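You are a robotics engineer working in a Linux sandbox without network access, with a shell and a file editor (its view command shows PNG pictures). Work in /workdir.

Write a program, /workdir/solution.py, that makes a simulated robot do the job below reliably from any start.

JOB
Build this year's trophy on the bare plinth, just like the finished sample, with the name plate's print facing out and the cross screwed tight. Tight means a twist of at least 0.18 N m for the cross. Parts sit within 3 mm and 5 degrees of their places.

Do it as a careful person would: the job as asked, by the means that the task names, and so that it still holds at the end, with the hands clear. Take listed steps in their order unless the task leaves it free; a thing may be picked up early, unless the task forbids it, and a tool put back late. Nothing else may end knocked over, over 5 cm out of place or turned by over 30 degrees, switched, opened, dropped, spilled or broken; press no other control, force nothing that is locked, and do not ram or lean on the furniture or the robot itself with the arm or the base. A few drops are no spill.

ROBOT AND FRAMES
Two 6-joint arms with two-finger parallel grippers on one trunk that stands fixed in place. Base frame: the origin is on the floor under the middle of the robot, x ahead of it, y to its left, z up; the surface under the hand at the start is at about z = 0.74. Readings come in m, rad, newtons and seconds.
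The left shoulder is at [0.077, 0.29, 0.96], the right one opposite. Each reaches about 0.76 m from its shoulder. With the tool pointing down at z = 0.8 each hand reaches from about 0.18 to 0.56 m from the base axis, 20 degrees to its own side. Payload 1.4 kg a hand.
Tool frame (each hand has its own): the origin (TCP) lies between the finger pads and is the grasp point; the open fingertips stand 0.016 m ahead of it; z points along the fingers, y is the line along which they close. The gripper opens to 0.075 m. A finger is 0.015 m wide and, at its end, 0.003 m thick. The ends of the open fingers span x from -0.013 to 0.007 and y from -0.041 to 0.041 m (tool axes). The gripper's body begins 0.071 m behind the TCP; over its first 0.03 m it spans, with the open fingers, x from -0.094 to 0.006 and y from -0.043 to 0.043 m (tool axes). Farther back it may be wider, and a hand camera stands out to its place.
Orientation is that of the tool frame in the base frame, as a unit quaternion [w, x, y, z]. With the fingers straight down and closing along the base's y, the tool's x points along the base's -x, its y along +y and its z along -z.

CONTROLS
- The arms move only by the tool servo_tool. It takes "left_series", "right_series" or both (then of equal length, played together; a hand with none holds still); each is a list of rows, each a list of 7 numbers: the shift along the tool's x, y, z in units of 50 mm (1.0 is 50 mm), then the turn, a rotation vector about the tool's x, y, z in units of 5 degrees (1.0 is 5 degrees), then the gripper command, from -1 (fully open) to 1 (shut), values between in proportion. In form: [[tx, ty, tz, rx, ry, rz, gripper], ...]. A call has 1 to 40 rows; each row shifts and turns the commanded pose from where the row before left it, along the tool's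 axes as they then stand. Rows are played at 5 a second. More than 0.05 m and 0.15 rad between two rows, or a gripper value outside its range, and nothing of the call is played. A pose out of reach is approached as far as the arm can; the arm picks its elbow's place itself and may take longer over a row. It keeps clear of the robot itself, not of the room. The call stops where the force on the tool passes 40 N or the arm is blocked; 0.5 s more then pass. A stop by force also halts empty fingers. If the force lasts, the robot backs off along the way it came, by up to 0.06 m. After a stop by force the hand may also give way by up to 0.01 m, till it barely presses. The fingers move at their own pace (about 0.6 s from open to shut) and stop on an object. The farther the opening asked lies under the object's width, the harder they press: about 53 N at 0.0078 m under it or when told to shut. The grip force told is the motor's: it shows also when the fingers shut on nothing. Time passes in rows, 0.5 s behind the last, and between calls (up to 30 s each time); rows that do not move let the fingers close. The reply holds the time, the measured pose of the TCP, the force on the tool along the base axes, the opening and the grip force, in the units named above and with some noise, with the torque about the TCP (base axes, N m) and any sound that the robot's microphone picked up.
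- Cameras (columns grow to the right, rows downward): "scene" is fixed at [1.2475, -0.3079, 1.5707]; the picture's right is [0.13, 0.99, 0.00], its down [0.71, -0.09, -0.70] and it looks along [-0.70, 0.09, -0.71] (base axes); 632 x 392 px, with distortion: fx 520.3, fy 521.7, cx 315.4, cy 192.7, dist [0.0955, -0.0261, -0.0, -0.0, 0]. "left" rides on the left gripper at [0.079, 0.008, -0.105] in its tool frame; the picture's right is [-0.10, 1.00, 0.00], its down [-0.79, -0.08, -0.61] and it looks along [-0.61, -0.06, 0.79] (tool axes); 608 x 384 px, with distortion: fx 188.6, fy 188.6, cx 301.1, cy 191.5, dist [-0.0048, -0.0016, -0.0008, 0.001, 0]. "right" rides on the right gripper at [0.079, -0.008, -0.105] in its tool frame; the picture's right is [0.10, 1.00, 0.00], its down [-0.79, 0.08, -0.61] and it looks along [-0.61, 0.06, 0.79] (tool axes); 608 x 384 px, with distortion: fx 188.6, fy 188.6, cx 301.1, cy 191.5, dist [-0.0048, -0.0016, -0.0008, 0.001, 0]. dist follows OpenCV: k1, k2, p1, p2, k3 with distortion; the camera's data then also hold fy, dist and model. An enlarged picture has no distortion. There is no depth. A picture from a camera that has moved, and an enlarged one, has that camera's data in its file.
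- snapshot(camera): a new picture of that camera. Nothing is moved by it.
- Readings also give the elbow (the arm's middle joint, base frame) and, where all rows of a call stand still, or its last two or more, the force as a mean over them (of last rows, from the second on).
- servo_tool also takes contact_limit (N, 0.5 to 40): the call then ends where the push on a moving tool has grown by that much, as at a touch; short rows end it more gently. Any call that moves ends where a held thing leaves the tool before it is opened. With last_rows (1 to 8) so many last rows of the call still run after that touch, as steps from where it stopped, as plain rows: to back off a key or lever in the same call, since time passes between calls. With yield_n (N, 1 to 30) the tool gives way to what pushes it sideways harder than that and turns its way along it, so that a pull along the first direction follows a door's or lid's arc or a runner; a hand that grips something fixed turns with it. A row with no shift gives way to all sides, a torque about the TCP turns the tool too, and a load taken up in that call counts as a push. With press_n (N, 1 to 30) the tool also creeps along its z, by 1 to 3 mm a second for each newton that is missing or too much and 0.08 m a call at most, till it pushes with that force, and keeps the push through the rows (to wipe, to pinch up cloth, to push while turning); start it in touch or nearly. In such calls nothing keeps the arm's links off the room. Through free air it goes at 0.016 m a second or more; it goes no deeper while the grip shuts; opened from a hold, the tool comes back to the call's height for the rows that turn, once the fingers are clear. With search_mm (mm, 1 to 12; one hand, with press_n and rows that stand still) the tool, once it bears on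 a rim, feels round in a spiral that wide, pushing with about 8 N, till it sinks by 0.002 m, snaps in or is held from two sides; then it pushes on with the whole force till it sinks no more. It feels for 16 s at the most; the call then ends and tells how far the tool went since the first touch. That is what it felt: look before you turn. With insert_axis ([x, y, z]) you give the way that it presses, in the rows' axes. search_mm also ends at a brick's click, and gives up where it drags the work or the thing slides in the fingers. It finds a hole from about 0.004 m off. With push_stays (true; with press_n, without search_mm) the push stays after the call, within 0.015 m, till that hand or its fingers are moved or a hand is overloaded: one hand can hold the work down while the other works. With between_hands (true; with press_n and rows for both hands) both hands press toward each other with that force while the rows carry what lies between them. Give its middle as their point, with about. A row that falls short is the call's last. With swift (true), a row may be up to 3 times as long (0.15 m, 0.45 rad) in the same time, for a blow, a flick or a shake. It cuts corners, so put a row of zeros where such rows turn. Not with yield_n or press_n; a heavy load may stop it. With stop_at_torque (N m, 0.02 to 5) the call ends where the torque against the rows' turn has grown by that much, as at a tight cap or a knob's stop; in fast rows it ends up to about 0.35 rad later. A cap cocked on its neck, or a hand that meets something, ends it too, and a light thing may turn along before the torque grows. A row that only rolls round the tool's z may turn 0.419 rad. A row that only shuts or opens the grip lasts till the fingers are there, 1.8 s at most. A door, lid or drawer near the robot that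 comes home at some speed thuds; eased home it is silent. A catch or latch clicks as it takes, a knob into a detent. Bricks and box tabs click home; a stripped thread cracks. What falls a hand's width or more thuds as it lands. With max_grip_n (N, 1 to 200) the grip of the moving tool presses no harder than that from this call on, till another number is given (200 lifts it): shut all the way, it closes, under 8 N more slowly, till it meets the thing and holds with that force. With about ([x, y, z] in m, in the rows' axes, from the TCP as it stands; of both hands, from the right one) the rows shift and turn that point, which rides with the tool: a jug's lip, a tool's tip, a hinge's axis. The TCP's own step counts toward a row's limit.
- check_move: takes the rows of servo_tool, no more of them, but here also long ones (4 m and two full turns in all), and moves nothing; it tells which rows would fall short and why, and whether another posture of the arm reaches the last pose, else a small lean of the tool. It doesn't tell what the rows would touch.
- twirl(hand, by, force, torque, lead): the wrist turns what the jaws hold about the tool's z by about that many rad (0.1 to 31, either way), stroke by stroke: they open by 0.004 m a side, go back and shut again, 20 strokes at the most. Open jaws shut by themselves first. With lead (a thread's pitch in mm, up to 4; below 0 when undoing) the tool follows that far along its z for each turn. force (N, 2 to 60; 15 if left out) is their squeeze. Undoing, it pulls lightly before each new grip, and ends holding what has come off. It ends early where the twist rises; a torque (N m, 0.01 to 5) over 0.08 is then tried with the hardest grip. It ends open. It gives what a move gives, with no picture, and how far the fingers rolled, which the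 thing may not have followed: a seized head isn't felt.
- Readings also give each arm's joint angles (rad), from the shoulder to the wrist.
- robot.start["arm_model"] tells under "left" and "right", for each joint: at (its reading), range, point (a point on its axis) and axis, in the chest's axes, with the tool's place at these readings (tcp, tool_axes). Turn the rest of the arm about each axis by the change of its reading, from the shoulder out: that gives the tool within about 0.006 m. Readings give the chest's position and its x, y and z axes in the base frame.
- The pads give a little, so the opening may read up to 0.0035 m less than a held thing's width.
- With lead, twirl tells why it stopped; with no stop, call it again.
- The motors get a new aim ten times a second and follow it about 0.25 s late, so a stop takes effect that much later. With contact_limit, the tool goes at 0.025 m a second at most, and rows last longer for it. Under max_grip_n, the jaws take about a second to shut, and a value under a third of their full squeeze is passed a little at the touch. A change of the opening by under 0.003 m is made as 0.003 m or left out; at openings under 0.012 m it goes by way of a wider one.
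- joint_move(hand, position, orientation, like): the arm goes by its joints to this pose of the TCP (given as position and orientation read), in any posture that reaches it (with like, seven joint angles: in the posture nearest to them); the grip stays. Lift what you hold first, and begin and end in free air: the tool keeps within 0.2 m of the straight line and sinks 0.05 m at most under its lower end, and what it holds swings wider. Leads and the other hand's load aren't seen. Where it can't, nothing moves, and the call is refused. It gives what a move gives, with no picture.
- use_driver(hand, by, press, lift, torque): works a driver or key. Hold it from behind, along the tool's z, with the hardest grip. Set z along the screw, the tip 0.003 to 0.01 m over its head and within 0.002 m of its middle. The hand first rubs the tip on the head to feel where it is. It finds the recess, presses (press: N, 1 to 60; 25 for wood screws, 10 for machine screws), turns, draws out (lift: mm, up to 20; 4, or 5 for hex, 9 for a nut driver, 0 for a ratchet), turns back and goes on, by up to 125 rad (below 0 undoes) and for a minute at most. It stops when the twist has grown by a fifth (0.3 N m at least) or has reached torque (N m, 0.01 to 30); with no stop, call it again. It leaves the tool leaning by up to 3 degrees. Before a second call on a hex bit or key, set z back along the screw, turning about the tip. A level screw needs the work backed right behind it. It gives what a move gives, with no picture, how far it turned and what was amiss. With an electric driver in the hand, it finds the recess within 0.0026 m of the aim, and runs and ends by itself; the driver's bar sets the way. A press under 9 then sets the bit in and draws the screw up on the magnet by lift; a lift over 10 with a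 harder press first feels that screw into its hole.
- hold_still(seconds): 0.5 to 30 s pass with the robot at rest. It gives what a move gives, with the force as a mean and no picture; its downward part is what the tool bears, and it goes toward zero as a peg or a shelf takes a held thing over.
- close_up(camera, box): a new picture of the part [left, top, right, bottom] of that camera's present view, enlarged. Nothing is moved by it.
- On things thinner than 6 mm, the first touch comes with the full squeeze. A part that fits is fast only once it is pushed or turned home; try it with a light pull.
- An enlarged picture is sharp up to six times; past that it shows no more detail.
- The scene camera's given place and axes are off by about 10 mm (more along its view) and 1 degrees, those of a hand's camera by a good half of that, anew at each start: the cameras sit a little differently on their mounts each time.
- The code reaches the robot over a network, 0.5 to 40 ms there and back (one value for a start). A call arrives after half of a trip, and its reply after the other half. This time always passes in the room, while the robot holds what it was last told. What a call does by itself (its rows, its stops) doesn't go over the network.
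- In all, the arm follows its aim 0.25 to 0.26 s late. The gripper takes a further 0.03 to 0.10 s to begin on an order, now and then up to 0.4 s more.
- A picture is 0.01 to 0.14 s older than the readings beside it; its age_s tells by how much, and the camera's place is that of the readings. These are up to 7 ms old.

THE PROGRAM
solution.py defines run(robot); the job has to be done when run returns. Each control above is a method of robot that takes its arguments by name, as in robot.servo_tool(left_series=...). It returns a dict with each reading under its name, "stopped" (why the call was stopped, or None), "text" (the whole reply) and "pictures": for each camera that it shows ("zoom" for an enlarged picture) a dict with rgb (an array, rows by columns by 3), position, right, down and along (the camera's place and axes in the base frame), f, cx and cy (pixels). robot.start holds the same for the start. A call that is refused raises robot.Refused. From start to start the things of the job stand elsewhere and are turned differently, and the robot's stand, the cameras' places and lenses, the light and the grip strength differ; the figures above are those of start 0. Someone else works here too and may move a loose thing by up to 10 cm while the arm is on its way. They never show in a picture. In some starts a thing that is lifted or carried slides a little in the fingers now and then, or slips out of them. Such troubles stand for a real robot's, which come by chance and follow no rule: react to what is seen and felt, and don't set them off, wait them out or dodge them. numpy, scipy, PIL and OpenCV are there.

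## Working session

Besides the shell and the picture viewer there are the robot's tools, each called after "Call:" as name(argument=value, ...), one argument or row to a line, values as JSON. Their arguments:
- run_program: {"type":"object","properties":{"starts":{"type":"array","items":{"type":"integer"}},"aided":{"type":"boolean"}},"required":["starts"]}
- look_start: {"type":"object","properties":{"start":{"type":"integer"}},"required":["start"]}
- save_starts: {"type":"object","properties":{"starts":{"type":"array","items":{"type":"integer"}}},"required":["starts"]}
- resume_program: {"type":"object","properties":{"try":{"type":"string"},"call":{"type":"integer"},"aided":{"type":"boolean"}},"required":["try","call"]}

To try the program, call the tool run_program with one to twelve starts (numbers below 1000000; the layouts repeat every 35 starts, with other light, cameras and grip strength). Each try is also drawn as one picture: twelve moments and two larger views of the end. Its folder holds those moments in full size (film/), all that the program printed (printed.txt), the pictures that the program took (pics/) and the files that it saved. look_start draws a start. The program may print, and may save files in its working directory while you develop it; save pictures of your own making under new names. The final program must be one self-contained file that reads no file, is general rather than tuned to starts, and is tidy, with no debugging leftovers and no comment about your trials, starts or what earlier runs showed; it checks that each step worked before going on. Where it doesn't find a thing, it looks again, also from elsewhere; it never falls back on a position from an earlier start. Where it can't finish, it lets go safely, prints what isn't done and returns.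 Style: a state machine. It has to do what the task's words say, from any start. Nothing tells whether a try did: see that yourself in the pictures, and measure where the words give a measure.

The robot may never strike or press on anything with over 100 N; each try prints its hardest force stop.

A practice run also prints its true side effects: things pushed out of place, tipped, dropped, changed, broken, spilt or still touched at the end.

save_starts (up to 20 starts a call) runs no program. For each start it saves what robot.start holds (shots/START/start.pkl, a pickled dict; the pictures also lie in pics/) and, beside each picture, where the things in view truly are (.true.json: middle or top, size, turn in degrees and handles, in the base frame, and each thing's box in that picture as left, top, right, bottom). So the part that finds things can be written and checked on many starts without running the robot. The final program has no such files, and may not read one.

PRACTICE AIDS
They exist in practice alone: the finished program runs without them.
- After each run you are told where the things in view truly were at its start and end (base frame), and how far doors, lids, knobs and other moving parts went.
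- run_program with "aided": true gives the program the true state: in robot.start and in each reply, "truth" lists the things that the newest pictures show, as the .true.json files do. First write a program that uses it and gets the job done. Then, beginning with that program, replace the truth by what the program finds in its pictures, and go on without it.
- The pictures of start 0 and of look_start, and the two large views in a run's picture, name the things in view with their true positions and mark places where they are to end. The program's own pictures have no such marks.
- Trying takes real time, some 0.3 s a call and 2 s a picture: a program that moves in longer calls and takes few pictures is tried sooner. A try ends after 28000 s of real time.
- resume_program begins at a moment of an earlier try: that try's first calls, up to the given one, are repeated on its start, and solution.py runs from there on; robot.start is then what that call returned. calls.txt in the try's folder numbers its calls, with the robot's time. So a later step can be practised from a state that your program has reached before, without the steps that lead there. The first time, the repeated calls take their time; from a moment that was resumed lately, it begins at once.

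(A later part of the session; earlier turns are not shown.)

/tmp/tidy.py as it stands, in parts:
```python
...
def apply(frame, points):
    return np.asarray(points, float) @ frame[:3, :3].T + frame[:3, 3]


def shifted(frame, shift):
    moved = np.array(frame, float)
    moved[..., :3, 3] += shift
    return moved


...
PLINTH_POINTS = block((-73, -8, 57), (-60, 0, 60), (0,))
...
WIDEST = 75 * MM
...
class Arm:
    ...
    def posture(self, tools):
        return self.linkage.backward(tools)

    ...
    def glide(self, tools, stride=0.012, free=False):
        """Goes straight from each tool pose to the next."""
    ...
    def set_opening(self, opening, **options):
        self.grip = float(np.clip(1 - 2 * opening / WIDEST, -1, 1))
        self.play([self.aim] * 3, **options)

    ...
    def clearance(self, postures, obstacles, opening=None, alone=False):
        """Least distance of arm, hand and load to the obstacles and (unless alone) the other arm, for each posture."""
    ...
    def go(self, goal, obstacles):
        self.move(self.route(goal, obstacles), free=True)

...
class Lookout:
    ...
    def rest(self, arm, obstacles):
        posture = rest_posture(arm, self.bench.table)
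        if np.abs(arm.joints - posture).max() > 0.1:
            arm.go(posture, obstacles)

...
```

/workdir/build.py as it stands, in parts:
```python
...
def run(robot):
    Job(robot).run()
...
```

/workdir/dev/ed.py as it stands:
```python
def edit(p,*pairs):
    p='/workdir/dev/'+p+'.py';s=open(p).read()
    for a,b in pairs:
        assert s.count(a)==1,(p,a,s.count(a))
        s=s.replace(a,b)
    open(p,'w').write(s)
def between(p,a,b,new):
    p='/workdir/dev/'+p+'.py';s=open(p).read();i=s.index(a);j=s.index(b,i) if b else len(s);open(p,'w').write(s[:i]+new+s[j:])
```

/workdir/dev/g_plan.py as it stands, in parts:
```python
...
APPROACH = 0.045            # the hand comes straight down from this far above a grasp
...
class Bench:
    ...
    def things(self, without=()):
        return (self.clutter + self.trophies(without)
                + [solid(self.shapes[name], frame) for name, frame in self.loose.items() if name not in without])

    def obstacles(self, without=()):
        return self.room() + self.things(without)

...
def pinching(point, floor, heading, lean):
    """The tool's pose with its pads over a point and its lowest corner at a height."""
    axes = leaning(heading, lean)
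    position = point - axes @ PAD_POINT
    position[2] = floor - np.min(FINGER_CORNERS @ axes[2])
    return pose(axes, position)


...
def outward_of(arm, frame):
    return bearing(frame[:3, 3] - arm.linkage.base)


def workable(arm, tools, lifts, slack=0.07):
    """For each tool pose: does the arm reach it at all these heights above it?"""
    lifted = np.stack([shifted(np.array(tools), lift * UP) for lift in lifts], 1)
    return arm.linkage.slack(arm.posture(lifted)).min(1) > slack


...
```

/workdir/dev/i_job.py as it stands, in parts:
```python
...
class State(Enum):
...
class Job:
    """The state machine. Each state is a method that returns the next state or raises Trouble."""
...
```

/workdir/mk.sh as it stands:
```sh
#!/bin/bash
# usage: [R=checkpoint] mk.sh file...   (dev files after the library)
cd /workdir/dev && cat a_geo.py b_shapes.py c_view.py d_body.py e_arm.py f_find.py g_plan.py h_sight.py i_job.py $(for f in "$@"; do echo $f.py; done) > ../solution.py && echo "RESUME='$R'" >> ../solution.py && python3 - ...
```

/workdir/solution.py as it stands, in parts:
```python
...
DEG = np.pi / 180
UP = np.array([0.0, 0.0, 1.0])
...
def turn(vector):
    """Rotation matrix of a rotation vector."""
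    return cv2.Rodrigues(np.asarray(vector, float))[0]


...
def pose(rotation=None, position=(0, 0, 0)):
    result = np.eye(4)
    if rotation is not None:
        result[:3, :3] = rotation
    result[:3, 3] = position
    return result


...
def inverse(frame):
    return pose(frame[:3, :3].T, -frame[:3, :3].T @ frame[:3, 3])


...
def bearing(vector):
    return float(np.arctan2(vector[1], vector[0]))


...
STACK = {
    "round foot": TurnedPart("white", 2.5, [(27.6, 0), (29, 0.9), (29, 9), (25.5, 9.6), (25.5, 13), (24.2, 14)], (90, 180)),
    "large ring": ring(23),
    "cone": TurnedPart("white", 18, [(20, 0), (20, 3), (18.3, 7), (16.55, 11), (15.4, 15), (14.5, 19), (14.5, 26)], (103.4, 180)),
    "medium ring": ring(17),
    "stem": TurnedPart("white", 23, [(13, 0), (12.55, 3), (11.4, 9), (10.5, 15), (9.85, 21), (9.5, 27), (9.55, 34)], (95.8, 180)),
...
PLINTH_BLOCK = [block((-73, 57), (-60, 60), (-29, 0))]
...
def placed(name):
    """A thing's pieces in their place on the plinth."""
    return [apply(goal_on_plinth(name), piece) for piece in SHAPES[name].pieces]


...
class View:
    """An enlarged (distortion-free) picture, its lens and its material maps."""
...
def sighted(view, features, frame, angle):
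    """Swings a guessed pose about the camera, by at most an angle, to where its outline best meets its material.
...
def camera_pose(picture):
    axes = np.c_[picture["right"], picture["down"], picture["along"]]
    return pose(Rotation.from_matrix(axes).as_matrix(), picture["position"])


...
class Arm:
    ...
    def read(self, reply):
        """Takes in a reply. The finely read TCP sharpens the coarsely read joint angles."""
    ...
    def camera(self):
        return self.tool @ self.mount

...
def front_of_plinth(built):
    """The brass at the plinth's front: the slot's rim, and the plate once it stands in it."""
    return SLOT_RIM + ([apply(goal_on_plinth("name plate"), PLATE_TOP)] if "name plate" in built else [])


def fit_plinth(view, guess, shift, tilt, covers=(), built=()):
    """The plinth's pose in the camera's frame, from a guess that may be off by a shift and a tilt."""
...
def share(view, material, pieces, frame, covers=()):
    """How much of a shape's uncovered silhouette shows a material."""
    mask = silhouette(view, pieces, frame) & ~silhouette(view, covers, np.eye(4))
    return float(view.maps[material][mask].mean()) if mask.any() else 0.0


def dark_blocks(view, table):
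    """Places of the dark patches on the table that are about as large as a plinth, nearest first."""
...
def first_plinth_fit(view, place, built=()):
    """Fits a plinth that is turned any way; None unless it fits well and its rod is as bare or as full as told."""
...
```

View /workdir/runs/075_start23018/film.png

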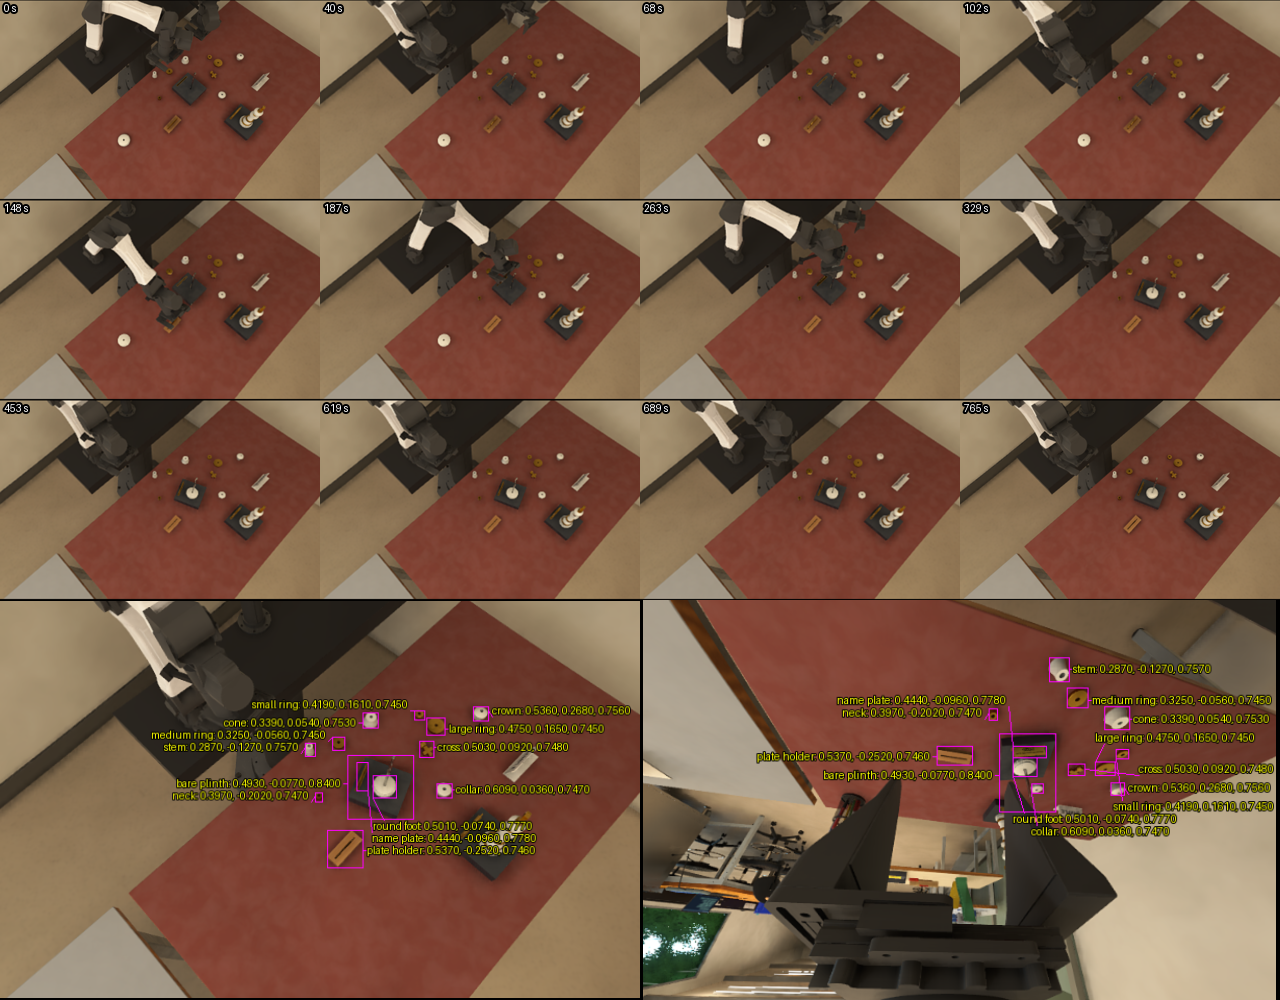

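```bash
cd /workdir; grep -n "def find_plinth_again" -B42 -A32 solution.py; grep -n "^def fit_plinth" -A22 solution.py;  ls runs/075_start23018/pics | grep png | tr '\n' ' ' | cut -c1-2500; echo; sed -n '140,215p' runs/075_start23018/calls.txt | tr '\n' ';'; cat dev/t81.py
```

```text
1717-        posture = rest_posture(arm, self.bench.table)
1718-        if np.abs(arm.joints - posture).max() > 0.1:
1719-            arm.go(posture, obstacles)
1720-
1721-    def viewpoints(self, arm, obstacles, low, high, count, towards=None):
1722-        """Random postures that are clear of the obstacles, with the TCP between two corners."""
1723-        places = self.random.uniform(low, high, (count, 3))
1724-        aims = places - arm.linkage.base if towards is None else towards - places
1725-        headings = np.arctan2(aims[:, 1], aims[:, 0]) + self.random.uniform(-0.8, 0.8, count)
1726-        leans = self.random.uniform(*((-0.3, 0.6) if towards is None else (0, 1.1)), count)
1727-        postures = arm.posture(np.array([pose(leaning(*angles), place) for place, *angles in zip(places, headings, leans)]))
1728-        postures = postures[arm.linkage.slack(postures) > 0.12]
1729-        return postures[arm.clearance(postures, obstacles) > 0.03]
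1730-
1731-    def high_viewpoints(self, arm, count, towards=None):
1732-        """Viewpoints on the arm's own side that are safe whatever stands on the table."""
1733-        near, far = np.sort(np.sign(arm.linkage.base[1]) * np.array([-0.1, 0.42]))
1734-        return self.viewpoints(arm, self.bench.unknown(), (0.2, near, self.bench.table + 0.2),
1735-                               (0.55 if towards is not None else 0.66, far, self.bench.table + 0.38), count, towards)
1736-
1737-    def measure_hand(self, arm, calibration):
1738-        for variant in range(3):
1739-            arm.go(rest_posture(arm, self.bench.table, variant), self.bench.unknown())
1740-            view = arm.look(apply(arm.tool, block((7,), (-45, 45), (16, -20))))
1741-            fit = fit_fingers(view, arm.opening, arm.mount)
1742-            if fit.support > 0.8:
1743-                return calibration.add_fingers(arm, fit)
1744-        raise Trouble("the %s fingers were not found in their camera's picture" % arm.side)
1745-
1746-    def find_plinth(self):
1747-        """Searches for the plinth that is being built on. Returns the arm that sees it, and its fit."""
1748-        bench = self.bench
1749-        for variant in (1, 2, 0):
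1750-            for arm in self.arms:
1751-                arm.go(rest_posture(arm, bench.table, variant), bench.unknown())
1752-                for place in dark_blocks(arm.look(), bench.table)[:3]:
1753-                    if bench.sample is None or np.linalg.norm(place - bench.sample[:3, 3]) > 0.05:
1754-                        fit = first_plinth_fit(arm.look(place + PLINTH_POINTS, 1.8), place, bench.built)
1755-                        if fit:
1756-                            return arm, fit
1757-        raise Trouble("the plinth was not found")
1758-
1759:    def find_plinth_again(self):
1760-        arm, fit = self.find_plinth()
1761-        self.bench.plinth, self.bench.plinth_lost = self.upright(arm.camera, fit.frame), False
1762-
1763-    def calibrate(self):
1764-        """Looks at the plinth from many postures to learn how each arm's readings are off."""
1765-        bench, obstacles = self.bench, self.bench.unknown()
1766-        for arm in self.arms:
1767-            self.rest(arm, obstacles)
1768-        calibration = Calibration(self.arms, bench.table)
1769-        for arm in self.arms:
1770-            self.measure_hand(arm, calibration)
1771-        calibration.add_plinth(*self.find_plinth())
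1772-        for arm in self.arms:
1773-            self.rest(arm.other, obstacles)
1774-            used, points = [arm.joints], apply(calibration.plinth, PLINTH_POINTS)
1775-            postures = self.high_viewpoints(arm, 3000, points.mean(0))
1776-            postures = postures[arm.sees(postures, points).all(1)]
1777-            while calibration.agreeing(arm) < 7:
1778-                if len(used) > 14 or not len(postures):
1779-                    raise Trouble("the sightings of the plinth disagree")
1780-                apart = np.linalg.norm(postures[:, None] - used, axis=2).min(1)
1781-                used.append(postures[np.argsort(apart)[int(len(apart) * (0.5 if len(used) < 2 else 0.95))]])
1782-                arm.go(used[-1], obstacles)
1783-                doubt = 1 / (1 + calibration.agreeing(arm))
1784-                view = arm.look(apply(calibration.plinth, PLINTH_POINTS), 1.25 + 0.7 * doubt)
1785-                fit = fit_plinth(view, inverse(arm.camera) @ calibration.plinth, 0.015 * doubt, 0.04 * doubt)
1786-                if fit.support > 0.85:
1787-                    calibration.add_plinth(arm, fit)
1788-        bench.plinth = calibration.plinth
1789-        bench.table = bench.plinth[2, 3] - PLINTH_HEIGHT
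1790-
1791-    def find_sample(self, arm, view):
1004:def fit_plinth(view, guess, shift, tilt, covers=(), built=()):
1005-    """The plinth's pose in the camera's frame, from a guess that may be off by a shift and a tilt."""
1006-    spread, swing = [shift] * 3 + [tilt] * 3, 2 * (shift / np.linalg.norm(guess[:3, 3]) + tilt)
1007-    front, fits = front_of_plinth(built), []
1008-    stack = [np.vstack(placed(name)) for name in built if name != "name plate"]
1009-
1010-    def hidden(frame, pieces):
1011-        return list(covers) + [apply(frame, piece) for piece in stack + pieces]
1012-
1013-    for body, reaches in (([(PLINTH_BLOCK, "dark")], (10, 5, -3)), ([], (-20, -14, -8, -5)), ([(PLINTH_FACE, "grey")], (4, -4))):
1014-        _, frame = sighted(view, body + [(front, "brass")], guess, swing)
1015-        if shift > 0.004:
1016-            frame = Fit([(view, *mark, hidden(frame, front[1:])) for mark in body] + [(view, front, "brass", hidden(frame, []))],
1017-                        frame, spread, (30, 15, 8)).frame
1018-        marks = [(view, pieces, material, hidden(frame, front[1:] + ROD))
1019-                 for pieces, material in ((PLINTH_FACE, None), (SLOT_RIM, "brass"), (SLOT, None))]
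1020-        frame = Fit(marks[:2], frame, spread, reaches).frame
1021-        fits.append(Fit(marks + [(view, ROD + ROD_TIP, None, hidden(frame, front[1:]))], frame, spread, (-4, -3, -2)))
1022-        if fits[-1].support > 0.93:
1023-            break
1024-    return max(fits, key=lambda fit: fit.support)
1025-
1026-
000_left.png 000_right.png 000_scene.png 008_zoom.png 011_zoom.png 015_zoom.png 016_zoom.png 020_zoom.png 024_zoom.png 028_zoom.png 031_zoom.png 035_zoom.png 039_zoom.png 045_zoom.png 049_zoom.png 053_zoom.png 057_zoom.png 061_zoom.png 064_zoom.png 068_zoom.png 074_zoom.png 075_zoom.png 076_zoom.png 077_zoom.png 078_zoom.png 079_zoom.png 081_zoom.png 087_zoom.png 088_zoom.png 089_zoom.png 090_zoom.png 091_zoom.png 092_zoom.png 096_zoom.png 097_zoom.png 098_zoom.png 104_zoom.png 105_zoom.png 106_zoom.png 112_zoom.png 118_zoom.png 119_zoom.png 125_zoom.png 130_zoom.png 131_zoom.png 134_zoom.png 144_zoom.png 148_zoom.png 149_zoom.png 152_zoom.png 156_zoom.png 160_zoom.png 163_zoom.png 166_zoom.png 167_zoom.png 171_zoom.png 183_zoom.png 186_zoom.png 189_zoom.png 194_zoom.png 195_zoom.png 200_zoom.png 201_zoom.png 204_zoom.png 209_zoom.png 213_zoom.png 216_zoom.png 219_zoom.png 220_zoom.png 240_zoom.png 241_zoom.png 246_zoom.png 247_zoom.png 250_zoom.png 251_zoom.png 255_zoom.png 256_zoom.png 259_zoom.png 260_zoom.png 265_zoom.png 266_zoom.png 269_zoom.png 270_zoom.png 277_zoom.png 282_zoom.png 292_zoom.png 293_zoom.png 296_zoom.png 297_zoom.png 298_zoom.png 302_zoom.png 303_zoom.png 306_zoom.png 309_zoom.png 310_zoom.png 313_zoom.png 314_zoom.png 324_zoom.png 325_zoom.png 328_zoom.png 329_zoom.png 330_zoom.png 333_zoom.png 334_zoom.png 337_zoom.png 340_zoom.png 341_zoom.png 345_zoom.png 346_zoom.png 355_zoom.png 356_zoom.png 359_zoom.png 360_zoom.png 361_zoom.png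 365_zoom.png 366_zoom.png 369_zoom.png 372_zoom.png 373_zoom.png 376_zoom.png 377_zoom.png 386_zoom.png 387_zoom.png 391_zoom.png 392_zoom.png 393_zoom.png 396_zoom.png 397_zoom.png 400_zoom.png 403_zoom.png 404_zoom.png 407_zoom.png 408_zoom.png 418_zoom.png 419_zoom.png 422_zoom.png 423_zoom.png 424_zoom.png 427_zoom.png 428_zoom.png 431_zoom.png 434_zoom.png 435_zoom.png 438_zoom.png 439_zoom.png 449_zoom.png 450_zoom.png 453_zoom.png 454_zoom.png 455_zoom.png 458_zoom.png 459_zoom.png 462_zoom.png 465_zoom.png 466_zoom.png 470_zoom.png 471_zoom.png 480_zoom.png 481_zoom.png 484_zoom.png 485_zoom.png 486_zoom.png 489_zoom.png 490_zoom.png 493_zoom.png 497_zoom.png 498_zoom.png 501_zoom.png 502_zoom.png 511_zoom.png 512_zoom.png 515_zoom.png 516_zoom.png 517_zoom.png 520_zoom.png 521_zoom.png 524_zoom.png 528_zoom.png 529_zoom.png 532_zoom.png 533_zoom.png 542_zoom.png 543_zoom.png 546_zoom.png 547_zoom.png 548_zoom.png 551_zoom.png 552_zoom.png 555_zoom.png 559_zoom.png 560_zoom.png 563_zoom.png 56

140 184.8 s joint_move;141 184.8 s close_up;142 184.9 s close_up;143 186.2 s servo_tool;144 186.9 s joint_move;145 186.9 s close_up;146 188.6 s servo_tool;147 189.8 s servo_tool;148 190.9 s servo_tool;149 192.0 s servo_tool;150 193.1 s servo_tool;151 194.3 s servo_tool;152 195.4 s servo_tool;153 196.5 s servo_tool;154 197.7 s servo_tool;155 198.8 s servo_tool;156 198.8 s close_up;157 201.3 s servo_tool;158 202.0 s servo_tool;159 202.0 s close_up;160 205.1 s servo_tool;161 205.8 s servo_tool;162 205.8 s close_up;163 207.2 s servo_tool;164 209.3 s servo_tool;165 210.1 s servo_tool;166 210.1 s close_up;167 210.2 s close_up;168 212.8 s servo_tool;169 219.6 s servo_tool;170 220.4 s joint_move;171 220.4 s close_up;172 220.5 s close_up;173 222.8 s servo_tool;174 223.6 s servo_tool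;175 223.6 s close_up;176 225.3 s servo_tool;177 227.2 s servo_tool;178 229.3 s servo_tool;179 230.1 s servo_tool;180 230.1 s close_up;181 236.0 s servo_tool;182 236.7 s joint_move;183 236.7 s close_up;184 240.9 s servo_tool;185 241.6 s joint_move;186 241.6 s close_up;187 242.9 s servo_tool;188 243.7 s joint_move;189 243.7 s close_up;190 244.1 s close_up;191 246.7 s servo_tool;192 247.8 s servo_tool;193 249.0 s servo_tool;194 250.1 s servo_tool;195 251.2 s servo_tool;196 252.4 s servo_tool;197 253.5 s servo_tool;198 254.6 s servo_tool;199 255.8 s servo_tool;200 256.9 s servo_tool;201 258.0 s servo_tool;202 259.2 s servo_tool;203 260.3 s servo_tool;204 261.4 s servo_tool;205 262.6 s servo_tool;206 263.7 s servo_tool;207 264.8 s servo_tool;208 264.9 s close_up;209 265.2 s close_up;210 266.6 s servo_tool;211 267.7 s servo_tool;212 268.9 s servo_tool;213 270.0 s servo_tool;214 270.1 s close_up;215 270.4 s close_up;import cv2,numpy as np,sys
ims=[]
for n in sys.argv[2:]:
    im=cv2.resize(cv2.imread('runs/%s/pics/%s_zoom.png'%(sys.argv[1],n)),(365,230),interpolation=cv2.INTER_AREA);cv2.putText(im,n,(5,18),0,.6,(0,255,255),2);ims.append(im)
while len(ims)%4: ims.append(ims[0]*0)
cv2.imwrite('v/a.png',np.vstack([np.hstack(ims[i:i+4]) for i in range(0,len(ims),4)]))
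```

```bash
cd /workdir && python3 dev/t81.py 075_start23018 240 241 246 247 250 251 255 256 259 260 265 266 269 270 277 282 292 293 296 297 298 302 303 306; sed -n '215,262p' runs/075_start23018/calls.txt | tr '\n' ';'; grep -n "^def first_plinth_fit" -B22 -A26 solution.py; grep -n "def measure_plinth" -A22 solution.py; grep -n "def face_trophy" -A22 solution.py
```

```text
215 270.4 s close_up;216 273.4 s servo_tool;217 274.1 s servo_tool;218 274.1 s close_up;219 274.4 s close_up;220 276.0 s servo_tool;221 276.7 s servo_tool;222 276.7 s close_up;223 277.1 s close_up;224 278.5 s servo_tool;225 279.3 s servo_tool;226 279.3 s close_up;227 279.6 s close_up;228 281.3 s servo_tool;229 282.6 s servo_tool;230 283.8 s servo_tool;231 285.0 s servo_tool;232 285.0 s close_up;233 285.3 s close_up;234 287.9 s servo_tool;235 288.7 s servo_tool;236 288.7 s close_up;237 288.9 s close_up;238 294.5 s servo_tool;239 295.3 s servo_tool;240 296.6 s servo_tool;241 298.7 s servo_tool;242 299.5 s servo_tool;243 299.5 s close_up;244 303.7 s servo_tool;245 304.4 s joint_move;246 307.8 s servo_tool;247 308.5 s joint_move;248 308.5 s close_up;249 310.0 s servo_tool;250 311.1 s servo_tool;251 312.2 s servo_tool;252 313.0 s joint_move;253 314.1 s servo_tool;254 314.9 s joint_move;255 318.2 s servo_tool;256 319.0 s joint_move;257 319.0 s close_up;258 319.1 s close_up;259 321.9 s servo_tool;260 322.6 s joint_move;261 322.7 s close_up;262 322.7 s close_up;1022-        if fits[-1].support > 0.93:
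1023-            break
1024-    return max(fits, key=lambda fit: fit.support)
1025-
1026-
1027-def share(view, material, pieces, frame, covers=()):
1028-    """How much of a shape's uncovered silhouette shows a material."""
1029-    mask = silhouette(view, pieces, frame) & ~silhouette(view, covers, np.eye(4))
1030-    return float(view.maps[material][mask].mean()) if mask.any() else 0.0
1031-
1032-
1033-def dark_blocks(view, table):
1034-    """Places of the dark patches on the table that are about as large as a plinth, nearest first."""
1035-    places = []
1036-    for blob in blobs(grown(grown(view.maps["dark"] > 0.5, -1), 1), 150):
1037-        place = view.on_plane(centroid(blob), table + 0.02)
1038-        size = silhouette(view, PLINTH_BLOCK, inverse(view.camera) @ pose(None, place + 0.01 * UP)).sum()
1039-        if 0.3 * size < blob.sum() < 2.8 * size and view.maps["table"][grown(blob, 4) & ~grown(blob, 2)].mean() > 0.5:
1040-            places.append(place)
1041-    return sorted(places, key=np.linalg.norm)
1042-
1043-
1044:def first_plinth_fit(view, place, built=()):
1045-    """Fits a plinth that is turned any way; None unless it fits well and its rod is as bare or as full as told."""
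1046-    guesses = [inverse(view.camera) @ pose(turn([0, 0, yaw]), place + 0.01 * UP) @ pose(None, (0.008, 0, 0))
1047-               for yaw in np.arange(0, 360, 15) * DEG]
1048-    marks = [(PLINTH_BLOCK, "dark"), (front_of_plinth(built), "brass")]
1049-    ranked = sorted((sighted(view, marks, guess, 0.1) for guess in guesses), key=lambda found: -found[0])
1050-    fit = max((fit_plinth(view, frame, 0.015, 0.04, (), built) for _, frame in ranked[:3]), key=lambda fit: fit.support)
1051-    shown = [share(view, STACK[name].material, placed(name), fit.frame) > 0.4 for name in ("round foot", "cone", "crown")]
1052-    return fit if fit.support > (0.65 if built else 0.85) and shown[1] == ("cone" in built) and shown[2] >= ("crown" in built) else None
1053-
1054-
1055-class Calibration:
1056-    """Fits the arms' errors and the plinth's pose to sightings of the plinth.
1057-
1058-    The values: for each arm six joint offsets, the flex of three joints and six for its camera's mount;
1059-    then two for the tilt of the robot's stand and four for the plinth.
1060-    """
1061-
1062-    USUAL = np.r_[np.zeros(6), 0.001, 0.003, 0.005]
1063-    SPREAD = np.array([0.02, 0.02, 0.02, 0.05, 0.04, 0.04, 0.001, 0.004, 0.008])
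1064-
1065-    def __init__(self, arms, table):
1066-        self.arms, self.table = arms, table
1067-        self.hands, self.sightings = {}, {arm: [] for arm in arms}
1068-        self.values = np.r_[np.tile(np.r_[self.USUAL, np.zeros(6)], 2), np.zeros(6)]
1069-        self.plinth = None
1070-
2018:    def measure_plinth(self, arm):
2019-        bench = self.bench
2020-        view = arm.look(apply(bench.plinth, PLINTH_POINTS), 1.3)
2021-        fit = fit_plinth(view, inverse(arm.camera) @ bench.plinth, 0.006, 0.015, arm.finger_covers(), bench.built)
2022-        bench.plinth_lost = fit.support < 0.6
2023-        if bench.plinth_lost:
2024-            raise Trouble("the plinth is not where it was")
2025-        return fit.frame
2026-
2027-
2028-# ---------------------------------------------------------------- the job
2029-
2030-CARRYING_GRIP, HARDEST_GRIP = 30, 200       # newtons
2031-HOLDING_DOWN = 22                           # newtons on the plinth while the cross is turned
2032-SNUG, SEATED = 0.3, 0.7                     # N m as read: the cross squeezes the stack, or is at its seat (0.18 is asked)
2033-HOVER = 6 * MM                              # things are aligned this far above their way in
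2034-PATIENCE = 14                               # troubles with one thing before the job is given up
2035-
2036-
2037-class State(Enum):
2038-    CALIBRATE = auto()
2039-    SURVEY = auto()
2040-    CHOOSE = auto()
2013:    def face_trophy(self, arm):
2014-        """Puts an arm in front of the trophy and the other at rest. Returns the plinth's pose in its camera's frame."""
2015-        self.rest(arm.other, self.bench.obstacles())
2016-        return self.watch(arm, bearing(self.bench.plinth[:3, 1]) - 0.4 * np.sign(arm.linkage.base[1]), [arm.other.joints])
2017-
2018-    def measure_plinth(self, arm):
2019-        bench = self.bench
2020-        view = arm.look(apply(bench.plinth, PLINTH_POINTS), 1.3)
2021-        fit = fit_plinth(view, inverse(arm.camera) @ bench.plinth, 0.006, 0.015, arm.finger_covers(), bench.built)
2022-        bench.plinth_lost = fit.support < 0.6
2023-        if bench.plinth_lost:
2024-            raise Trouble("the plinth is not where it was")
2025-        return fit.frame
2026-
2027-
2028-# ---------------------------------------------------------------- the job
2029-
2030-CARRYING_GRIP, HARDEST_GRIP = 30, 200       # newtons
2031-HOLDING_DOWN = 22                           # newtons on the plinth while the cross is turned
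2032-SNUG, SEATED = 0.3, 0.7                     # N m as read: the cross squeezes the stack, or is at its seat (0.18 is asked)
2033-HOVER = 6 * MM                              # things are aligned this far above their way in
2034-PATIENCE = 14                               # troubles with one thing before the job is given up
2035-
```

View /workdir/v/a.png

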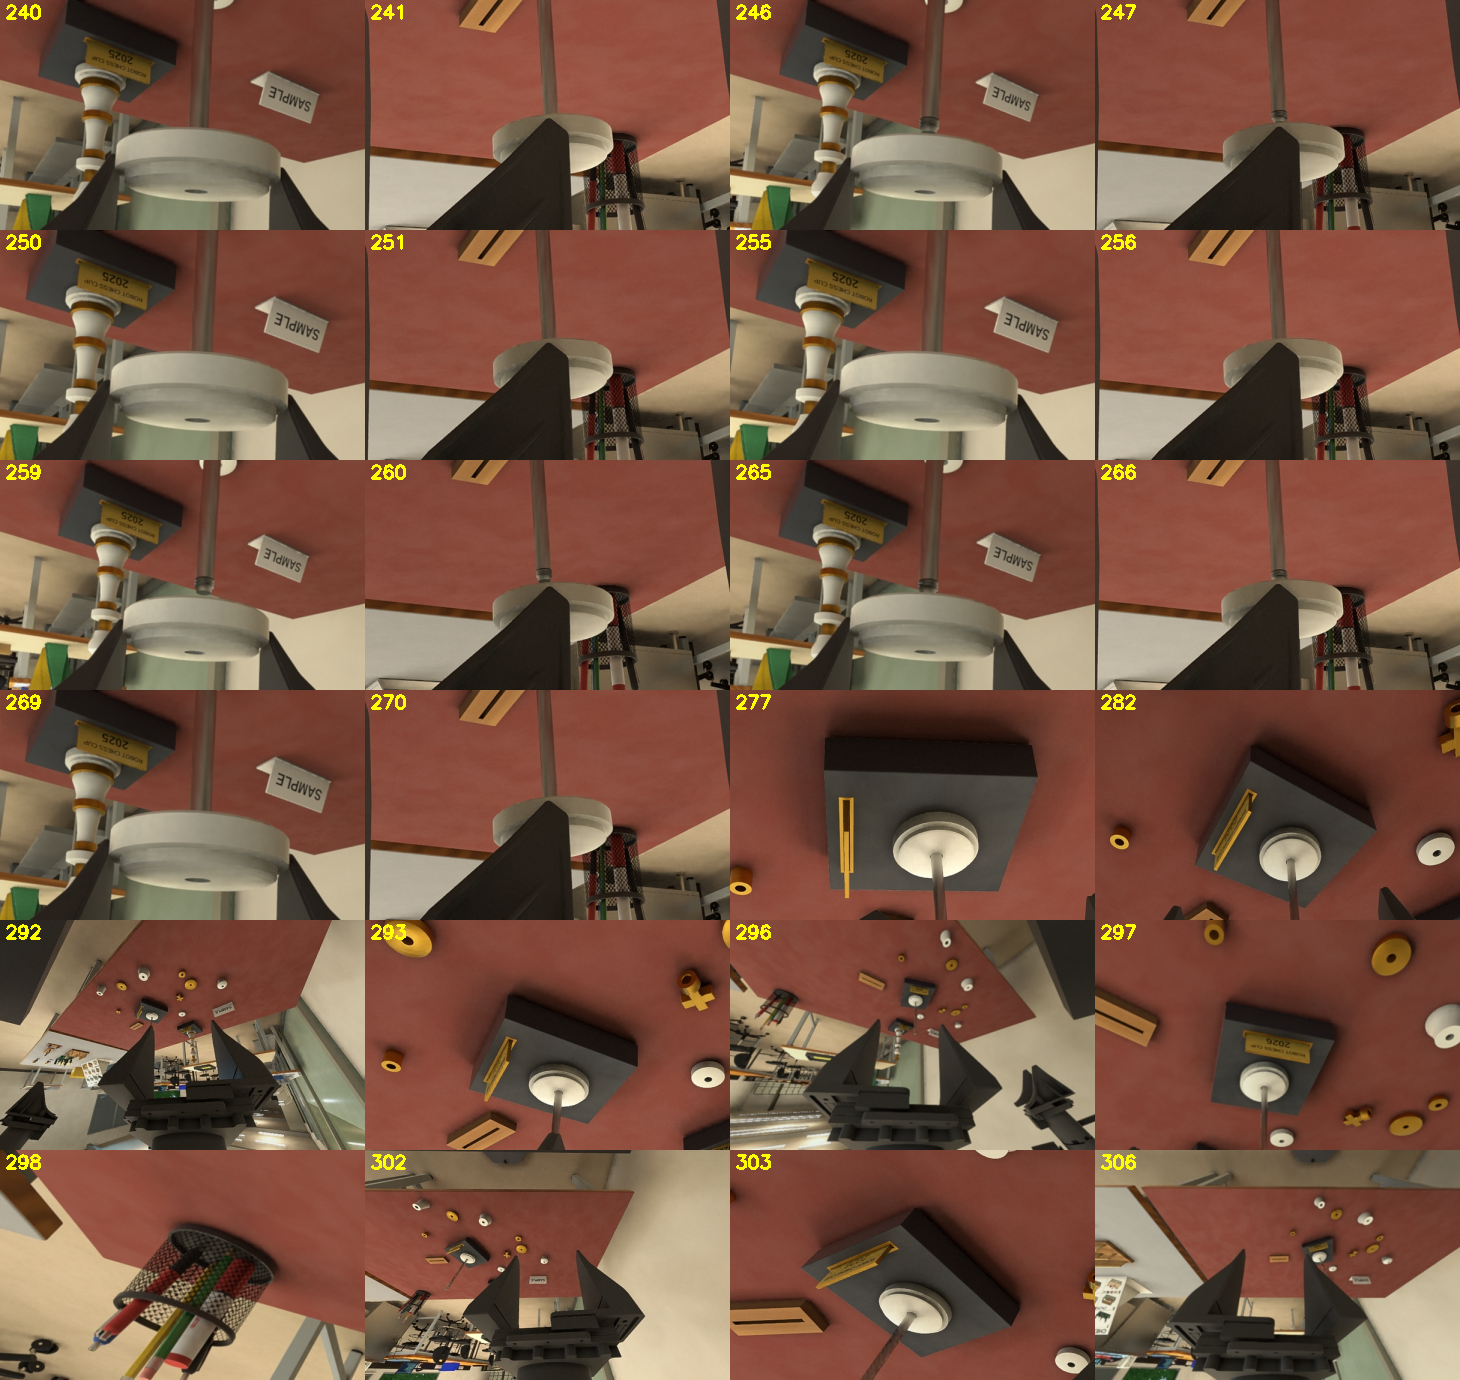

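```bash
cd /workdir && cat runs/075_start23018/pics/293_zoom.json | cut -c1-600; echo; sed -n "$(grep -n '^class View' solution.py | cut -d: -f1),+22p" solution.py; cat > dev/t85.py <<'E'
import sys,json,glob
from multiprocessing import Pool
exec(open('/workdir/solution.py').read())
D='/workdir/runs/075_start23018/pics/'
def load(n,colour=None):
    j=json.load(open(D+n+'_zoom.json'));p={k:(np.array(v) if isinstance(v,list) else v) for k,v in j.items()};p['rgb']=cv2.imread(D+n+'_zoom.png')[...,::-1].copy()
    return View(p,camera_pose(p),colour)
def one(n):
    v=load(n,load('292').table_colour);built=['name plate','round foot']
    pl=dark_blocks(v,.74)
    if not pl: return n,'no block'
    place=pl[0]
    guesses = [inverse(v.camera) @ pose(turn([0, 0, yaw]), place + 0.01 * UP) @ pose(None, (0.008, 0, 0)) for yaw in np.arange(0, 360, 15) * DEG]
    marks = [(PLINTH_BLOCK, "dark"), (front_of_plinth(built), "brass")]
    ranked = sorted((sighted(v, marks, g, 0.1) for g in guesses), key=lambda found: -found[0])
    fit = max((fit_plinth(v, frame, 0.015, 0.04, (), built) for _, frame in ranked[:3]), key=lambda fit: fit.support)
    w=v.camera@fit.frame
    return n,round(fit.support,2),[round(share(v, STACK[k].material, placed(k), fit.frame),2) for k in ("round foot", "cone", "crown")],w[:3,3].round(3),round(bearing(w[:3,0])/DEG),first_plinth_fit(v,place,built) is not None
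with Pool(6) as P:
    for r in P.map(one,'293 297 303 310 314 325'.split()): print(r)
E
OMP_NUM_THREADS=1 python3 dev/t85.py
```

```text
{"position": [0.1992, 0.2838, 1.119], "right": [0.5753, 0.8177, 0.0209], "down": [0.3284, -0.2544, 0.9096], "along": [0.7492, -0.5165, -0.4149], "f": 914.6, "cx": 568.7, "cy": 427.0, "age_s": 0.036}

class View:
    """An enlarged (distortion-free) picture, its lens and its material maps."""

    def __init__(self, picture, camera=None, table_colour=None):
        self.camera = camera
        self.rgb = picture["rgb"].astype(np.float32)
        self.height, self.width = self.rgb.shape[:2]
        self.focal = picture["f"]
        self.centre = np.array([picture["cx"], picture["cy"]])
        logs = np.log(cv2.GaussianBlur(self.rgb, (0, 0), 0.9) + 6.0)
        green, blue, light = logs[..., 1] - logs[..., 0], logs[..., 2] - logs[..., 1], logs[..., 1]
        reddish = (green < -0.42) & (blue > -0.5) & (logs[..., 0] > 3.7)
        if reddish.mean() > 0.15 or table_colour is None:
            table_colour = [float(np.median(m[reddish])) for m in (green, blue, light)] if reddish.any() \
                else [-0.68, -0.12, 4.2]
        self.table_colour = table_colour
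        green, blue, light = (m - c for m, c in zip((green, blue, light), table_colour))
        glare = ramp(np.exp(logs), 246, 256)                        # where a colour is clipped, it seems paler than it is
        blue = blue - 0.15 * glare[..., 1]
        brass, yellow = ramp(-blue, 0.25, 0.55), ramp(-blue, 0.14, 0.26)
        grey = ramp(green, 0.17, 0.37) * (1 - brass)
        gold = yellow * ramp(1.5 * green - blue - 0.12 * glare[..., 0], 0.7, 0.86)      # brass in any light, but never wood
        bright = ramp(light, 0.15, 0.45)
('293', 0.94, [0.8, 0.47, 0.0], array([ 0.5  , -0.102,  0.797]), 20, False)
('297', 0.94, [0.93, 0.59, 0.0], array([ 0.506, -0.068,  0.792]), 18, False)
('303', 1.0, [0.81, 0.48, 0.0], array([ 0.505, -0.098,  0.8  ]), 21, False)
('310', 0.98, [0.78, 0.4, 0.0], array([ 0.504, -0.096,  0.799]), 20, False)
('314', 0.98, [0.92, 0.49, 0.0], array([ 0.521, -0.079,  0.798]), 17, False)
('325', 0.96, [0.8, 0.49, 0.0], array([ 0.5  , -0.101,  0.796]), 20, False)
```

```bash
cd /workdir/dev && grep -n "first_plinth_fit" ?_*.py && python3 - <<'E'
from ed import *
import re
s=open('f_find.py').read();i=s.index('def first_plinth_fit');print(s[i:i+1300])
between('f_find','    shown = [share(view, STACK[name].material, placed(name), fit.frame)','\n\nclass Calibration','''    shown = {name for name in ("cone", "crown") if share(view, STACK[name].material, placed(name), fit.frame) > 0.4}
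    as_told = shown >= {"cone", "crown"} & set(built) if built else "cone" not in shown
    return fit if fit.support > (0.65 if built else 0.85) and as_told else None
''')
s=open('f_find.py').read();i=s.index('def first_plinth_fit');print(s[i:i+1300])
E
cat > e38.py <<'E'
STOP_AFTER=6
def peek(J,n): pass
_choose=Job.choose
def choose(J):
    B=J.bench
    if 'large ring' in B.built: return State.DONE
    if 'round foot' in B.built and not DEV.get('shoved'):
        DEV['shoved']=1;C=[];W=np.abs(PLINTH_POINTS[:,1]).max()
        for A in J.arms:
            for s in (1,-1):
                for x in (-.045,.03):
                    for aside in (-.6,-.3,0,.3,.6):
                        for lean in (0,.3,.6):
                            t=pinching(apply(B.plinth,(x,s*(W+.022),0)),B.table+.016,outward_of(A,B.plinth)+aside,lean)
                            if workable(A,[t],(0,APPROACH))[0]: C.append((-min(A.clearance(A.posture(shifted(t,l*UP)),B.things(),0.,alone=True)[0] for l in (0,APPROACH)),len(C),A,t,s))
        g,_,A,t,s=min(C);J.lookout.rest(A.other,B.obstacles());A.set_opening(0,max_grip_n=30);A.go(A.posture(shifted(t,APPROACH*UP)),B.obstacles())
        d=-s*.042*B.plinth[:3,1];A.glide([t,shifted(t,d),t,shifted(t,APPROACH*UP)],.006);A.set_opening(WIDEST);print('shoved',round(-g,3),DEV['calls'])
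        if int(B.plinth[0,3]*1e6)%2: J.unsure=True;return State.VERIFY
    return _choose(J)
Job.choose=choose
def main(robot):
    J=Job(robot);J.run();print(J.bench.built,J.bench.plinth[:3,3].round(3).tolist(),bearing(J.bench.plinth[:3,0])/DEG)
E
cd ..; python3 build.py && OMP_NUM_THREADS=1 python3 dev/t85.py; ./mk.sh x_truth x_dev e38
```

```text
f_find.py:68:def first_plinth_fit(view, place, built=()):
h_sight.py:60:                        fit = first_plinth_fit(arm.look(place + PLINTH_POINTS, 1.8), place, bench.built)
h_sight.py:104:                fit = first_plinth_fit(close, place, list(SHAPES))
def first_plinth_fit(view, place, built=()):
    """Fits a plinth that is turned any way; None unless it fits well and its rod is as bare or as full as told."""
    guesses = [inverse(view.camera) @ pose(turn([0, 0, yaw]), place + 0.01 * UP) @ pose(None, (0.008, 0, 0))
               for yaw in np.arange(0, 360, 15) * DEG]
    marks = [(PLINTH_BLOCK, "dark"), (front_of_plinth(built), "brass")]
    ranked = sorted((sighted(view, marks, guess, 0.1) for guess in guesses), key=lambda found: -found[0])
    fit = max((fit_plinth(view, frame, 0.015, 0.04, (), built) for _, frame in ranked[:3]), key=lambda fit: fit.support)
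    shown = [share(view, STACK[name].material, placed(name), fit.frame) > 0.4 for name in ("round foot", "cone", "crown")]
    note('first',place,fit.support,shown,fit=(PLINTH_BLOCK,fit.frame))
    return fit if fit.support > (0.65 if built else 0.85) and shown[1] == ("cone" in built) and shown[2] >= ("crown" in built) else None


class Calibration:
    """Fits the arms' errors and the plinth's pose to sightings of the plinth.

    The values: for each arm six joint offsets, the flex of three joints and six for its camera's mount;
    then two for the tilt of the robot's stand and four for the plinth.
    """

    USUAL = np.r_[np.zeros(6), 0.001, 0.003, 0.005]
    SP
def first_plinth_fit(view, place, built=()):
    """Fits a plinth that is turned any way; None unless it fits well and its rod is as bare or as full as told."""
    guesses = [inverse(view.camera) @ pose(turn([0, 0, yaw]), place + 0.01 * UP) @ pose(None, (0.008, 0, 0))
               for yaw in np.arange(0, 360, 15) * DEG]
    marks = [(PLINTH_BLOCK, "dark"), (front_of_plinth(built), "brass")]
    ranked = sorted((sighted(view, marks, guess, 0.1) for guess in guesses), key=lambda found: -found[0])
    fit = max((fit_plinth(view, frame, 0.015, 0.04, (), built) for _, frame in ranked[:3]), key=lambda fit: fit.support)
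    shown = {name for name in ("cone", "crown") if share(view, STACK[name].material, placed(name), fit.frame) > 0.4}
    as_told = shown >= {"cone", "crown"} & set(built) if built else "cone" not in shown
    return fit if fit.support > (0.65 if built else 0.85) and as_told else None


class Calibration:
    """Fits the arms' errors and the plinth's pose to sightings of the plinth.

    The values: for each arm six joint offsets, the flex of three joints and six for its camera's mount;
    then two for the tilt of the robot's stand and four for the plinth.
    """

    USUAL = np.r_[np.zeros(6), 0.001, 0.003, 0.005]
    SPREAD = np.array([0.02, 0.02, 0.02, 0.05, 0.04,
unused: []
undefined: set()
long: [] lines 2636
suspect: []
('293', 0.94, [0.8, 0.47, 0.0], array([ 0.5  , -0.102,  0.797]), 20, True)
('297', 0.94, [0.93, 0.59, 0.0], array([ 0.506, -0.068,  0.792]), 18, True)
('303', 1.0, [0.81, 0.48, 0.0], array([ 0.505, -0.098,  0.8  ]), 21, True)
('310', 0.98, [0.78, 0.4, 0.0], array([ 0.504, -0.096,  0.799]), 20, True)
('314', 0.98, [0.92, 0.49, 0.0], array([ 0.521, -0.079,  0.798]), 17, True)
('325', 0.96, [0.8, 0.49, 0.0], array([ 0.5  , -0.101,  0.796]), 20, True)
```

Call:
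run_program(
  starts=[548,551,554,557],
)

```text
start 548: the program ran to its end; ended at 333 s after 251 calls; force stops 0; side effects: none; picture: runs/076_start548/film.png
truly, at the start (base frame, m): round foot middle [0.428, -0.47, 0.747], turned 25.0 degrees; large ring middle [0.475, 0.165, 0.745], turned 170.0 degrees; cone middle [0.339, 0.054, 0.753], turned -127.0 degrees; medium ring middle [0.325, -0.056, 0.745], turned -69.0 degrees; stem middle [0.287, -0.127, 0.757], turned 42.0 degrees; small ring middle [0.419, 0.161, 0.745], turned -85.0 degrees; collar middle [0.609, 0.036, 0.747], turned 166.0 degrees; neck middle [0.397, -0.202, 0.747], turned -146.0 degrees; crown middle [0.536, 0.268, 0.756], turned -76.0 degrees; name plate middle [0.537, -0.252, 0.76], turned -88.0 degrees; cross middle [0.503, 0.092, 0.748], turned 78.0 degrees; bare plinth middle [0.47, -0.06, 0.84], turned -90.0 degrees; plate holder middle [0.537, -0.252, 0.746], turned -88.0 degrees
truly, at the end (base frame, m): round foot middle [0.478, -0.06, 0.777], turned 81.0 degrees; large ring middle [0.479, -0.06, 0.789], turned 147.0 degrees; cone middle [0.339, 0.054, 0.753], turned -127.0 degrees; medium ring middle [0.325, -0.056, 0.745], turned -69.0 degrees; stem middle [0.287, -0.127, 0.757], turned 42.0 degrees; small ring middle [0.419, 0.161, 0.745], turned -85.0 degrees; collar middle [0.609, 0.036, 0.747], turned 166.0 degrees; neck middle [0.397, -0.202, 0.747], turned -146.0 degrees; crown middle [0.536, 0.268, 0.756], turned -76.0 degrees; name plate middle [0.418, -0.059, 0.778], turned -90.0 degrees; cross middle [0.503, 0.092, 0.748], turned 78.0 degrees; bare plinth middle [0.47, -0.06, 0.84], turned -90.0 degrees; plate holder middle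 [0.537, -0.252, 0.746], turned -88.0 degrees; finished trophy middle [0.769, -0.005, 0.857], turned -90.0 degrees; sample sign middle [0.703, 0.23, 0.76], turned -90.0 degrees
shoved 0.014 209
['name plate', 'round foot', 'large ring'] [0.47, -0.064, 0.77] -0.4009546460189813
real time 272

start 551: the program ran to its end; ended at 443 s after 334 calls; force stops 0; side effects: none; picture: runs/076_start551/film.png
truly, at the start (base frame, m): round foot middle [0.369, -0.356, 0.747], turned 27.0 degrees; large ring middle [0.286, -0.17, 0.745], turned 47.0 degrees; cone middle [0.274, 0.072, 0.753], turned 122.0 degrees; medium ring middle [0.59, -0.184, 0.745], turned 166.0 degrees; stem middle [0.258, -0.3, 0.757], turned -38.0 degrees; small ring middle [0.421, 0.145, 0.745], turned -77.0 degrees; collar middle [0.29, -0.069, 0.747], turned -17.0 degrees; neck middle [0.327, -0.289, 0.747], turned -9.0 degrees; crown middle [0.394, 0.087, 0.756], turned -131.0 degrees; name plate middle [0.528, -0.39, 0.76], turned -109.0 degrees; cross middle [0.43, 0.015, 0.748], turned -39.0 degrees; bare plinth middle [0.42, -0.11, 0.84], turned -90.0 degrees; plate holder middle [0.528, -0.39, 0.746], turned -109.0 degrees
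truly, at the end (base frame, m): round foot middle [0.428, -0.11, 0.777], turned 49.0 degrees; large ring middle [0.428, -0.11, 0.789], turned 60.0 degrees; cone middle [0.274, 0.072, 0.753], turned 122.0 degrees; medium ring middle [0.59, -0.184, 0.745], turned 166.0 degrees; stem middle [0.258, -0.3, 0.757], turned -38.0 degrees; small ring middle [0.421, 0.145, 0.745], turned -77.0 degrees; collar middle [0.29, -0.069, 0.747], turned -17.0 degrees; neck middle [0.327, -0.289, 0.747], turned -9.0 degrees; crown middle [0.394, 0.087, 0.756], turned -131.0 degrees; name plate middle [0.368, -0.109, 0.778], turned -90.0 degrees; cross middle [0.43, 0.015, 0.748], turned -39.0 degrees; bare plinth middle [0.42, -0.11, 0.84], turned -90.0 degrees; finished trophy middle [0.701, 0.011, 0.857], turned -106.0 degrees; plate holder middle [0.527, -0.39, 0.746], turned -109.0 degrees; sample sign middle [0.653, 0.18, 0.76], turned -90.0 degrees
Trouble in VERIFY: the name plate is not in its place
shoved 0.016 267
['name plate', 'round foot', 'large ring'] [0.434, -0.107, 0.768] 0.7078593513164816
real time 349

start 554: the program ran to its end; ended at 379 s after 283 calls; force stops 0; side effects: none; picture: runs/076_start554/film.png
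truly, at the start (base frame, m): round foot middle [0.407, -0.209, 0.747], turned 3.0 degrees; large ring middle [0.419, 0.069, 0.745], turned -141.0 degrees; cone middle [0.637, 0.189, 0.753], turned 31.0 degrees; medium ring middle [0.358, -0.097, 0.745], turned -48.0 degrees; stem middle [0.544, -0.267, 0.757], turned 7.0 degrees; small ring middle [0.322, 0.092, 0.745], turned -179.0 degrees; collar middle [0.479, 0.185, 0.747], turned 60.0 degrees; neck middle [0.553, -0.448, 0.747], turned -174.0 degrees; crown middle [0.643, -0.04, 0.756], turned -4.0 degrees; name plate middle [0.7, -0.354, 0.76], turned -70.0 degrees; cross middle [0.509, -0.166, 0.748], turned 118.0 degrees; bare plinth middle [0.52, -0.06, 0.84], turned -90.0 degrees
truly, at the end (base frame, m): round foot middle [0.528, -0.06, 0.777], turned 14.0 degrees; large ring middle [0.528, -0.06, 0.789], turned -145.0 degrees; cone middle [0.637, 0.189, 0.753], turned 31.0 degrees; medium ring middle [0.358, -0.097, 0.745], turned -48.0 degrees; stem middle [0.544, -0.267, 0.757], turned 7.0 degrees; small ring middle [0.322, 0.092, 0.745], turned -179.0 degrees; collar middle [0.479, 0.185, 0.747], turned 60.0 degrees; neck middle [0.553, -0.448, 0.747], turned -174.0 degrees; crown middle [0.643, -0.04, 0.756], turned -4.0 degrees; name plate middle [0.468, -0.059, 0.778], turned -90.0 degrees; cross middle [0.509, -0.166, 0.748], turned 118.0 degrees; bare plinth middle [0.52, -0.06, 0.84], turned -90.0 degrees; finished trophy middle [0.853, -0.047, 0.857], turned -98.0 degrees; plate holder middle [0.698, -0.354, 0.746], turned -70.0 degrees; sample sign middle [0.753, 0.23, 0.76], turned -90.0 degrees
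shoved 0.015 236
['name plate', 'round foot', 'large ring'] [0.542, -0.054, 0.77] 0.8704079732689707
real time 313

start 557: the program ran to its end; ended at 338 s after 246 calls; force stops 0; side effects: none; picture: runs/076_start557/film.png
truly, at the start (base frame, m): round foot middle [0.402, -0.218, 0.747], turned 129.0 degrees; large ring middle [0.37, -0.121, 0.745], turned -139.0 degrees; cone middle [0.39, 0.239, 0.753], turned -124.0 degrees; medium ring middle [0.491, -0.198, 0.745], turned -143.0 degrees; stem middle [0.297, -0.361, 0.757], turned 76.0 degrees; small ring middle [0.462, 0.162, 0.745], turned -133.0 degrees; collar middle [0.518, 0.115, 0.747], turned -25.0 degrees; neck middle [0.611, -0.068, 0.747], turned -112.0 degrees; crown middle [0.521, 0.197, 0.756], turned 33.0 degrees; name plate middle [0.58, -0.336, 0.76], turned -85.0 degrees; cross middle [0.331, -0.026, 0.748], turned -130.0 degrees; bare plinth middle [0.47, -0.01, 0.84], turned -90.0 degrees; plate holder middle [0.58, -0.336, 0.746], turned -85.0 degrees
truly, at the end (base frame, m): round foot middle [0.478, -0.01, 0.777], turned 141.0 degrees; large ring middle [0.478, -0.01, 0.789], turned -134.0 degrees; cone middle [0.39, 0.239, 0.753], turned -124.0 degrees; medium ring middle [0.491, -0.198, 0.745], turned -143.0 degrees; stem middle [0.297, -0.361, 0.757], turned 76.0 degrees; small ring middle [0.462, 0.162, 0.745], turned -133.0 degrees; collar middle [0.518, 0.115, 0.747], turned -25.0 degrees; neck middle [0.611, -0.068, 0.747], turned -112.0 degrees; crown middle [0.521, 0.197, 0.756], turned 33.0 degrees; name plate middle [0.418, -0.009, 0.778], turned -90.0 degrees; cross middle [0.331, -0.026, 0.748], turned -130.0 degrees; bare plinth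 middle [0.47, -0.01, 0.84], turned -90.0 degrees; plate holder middle [0.58, -0.336, 0.746], turned -85.0 degrees; finished trophy middle [0.795, 0.051, 0.857], turned -71.0 degrees; sample sign middle [0.703, 0.28, 0.76], turned -90.0 degrees
shoved 0.014 187
['name plate', 'round foot', 'large ring'] [0.499, 0.002, 0.768] 1.5460965520131167
real time 282
```

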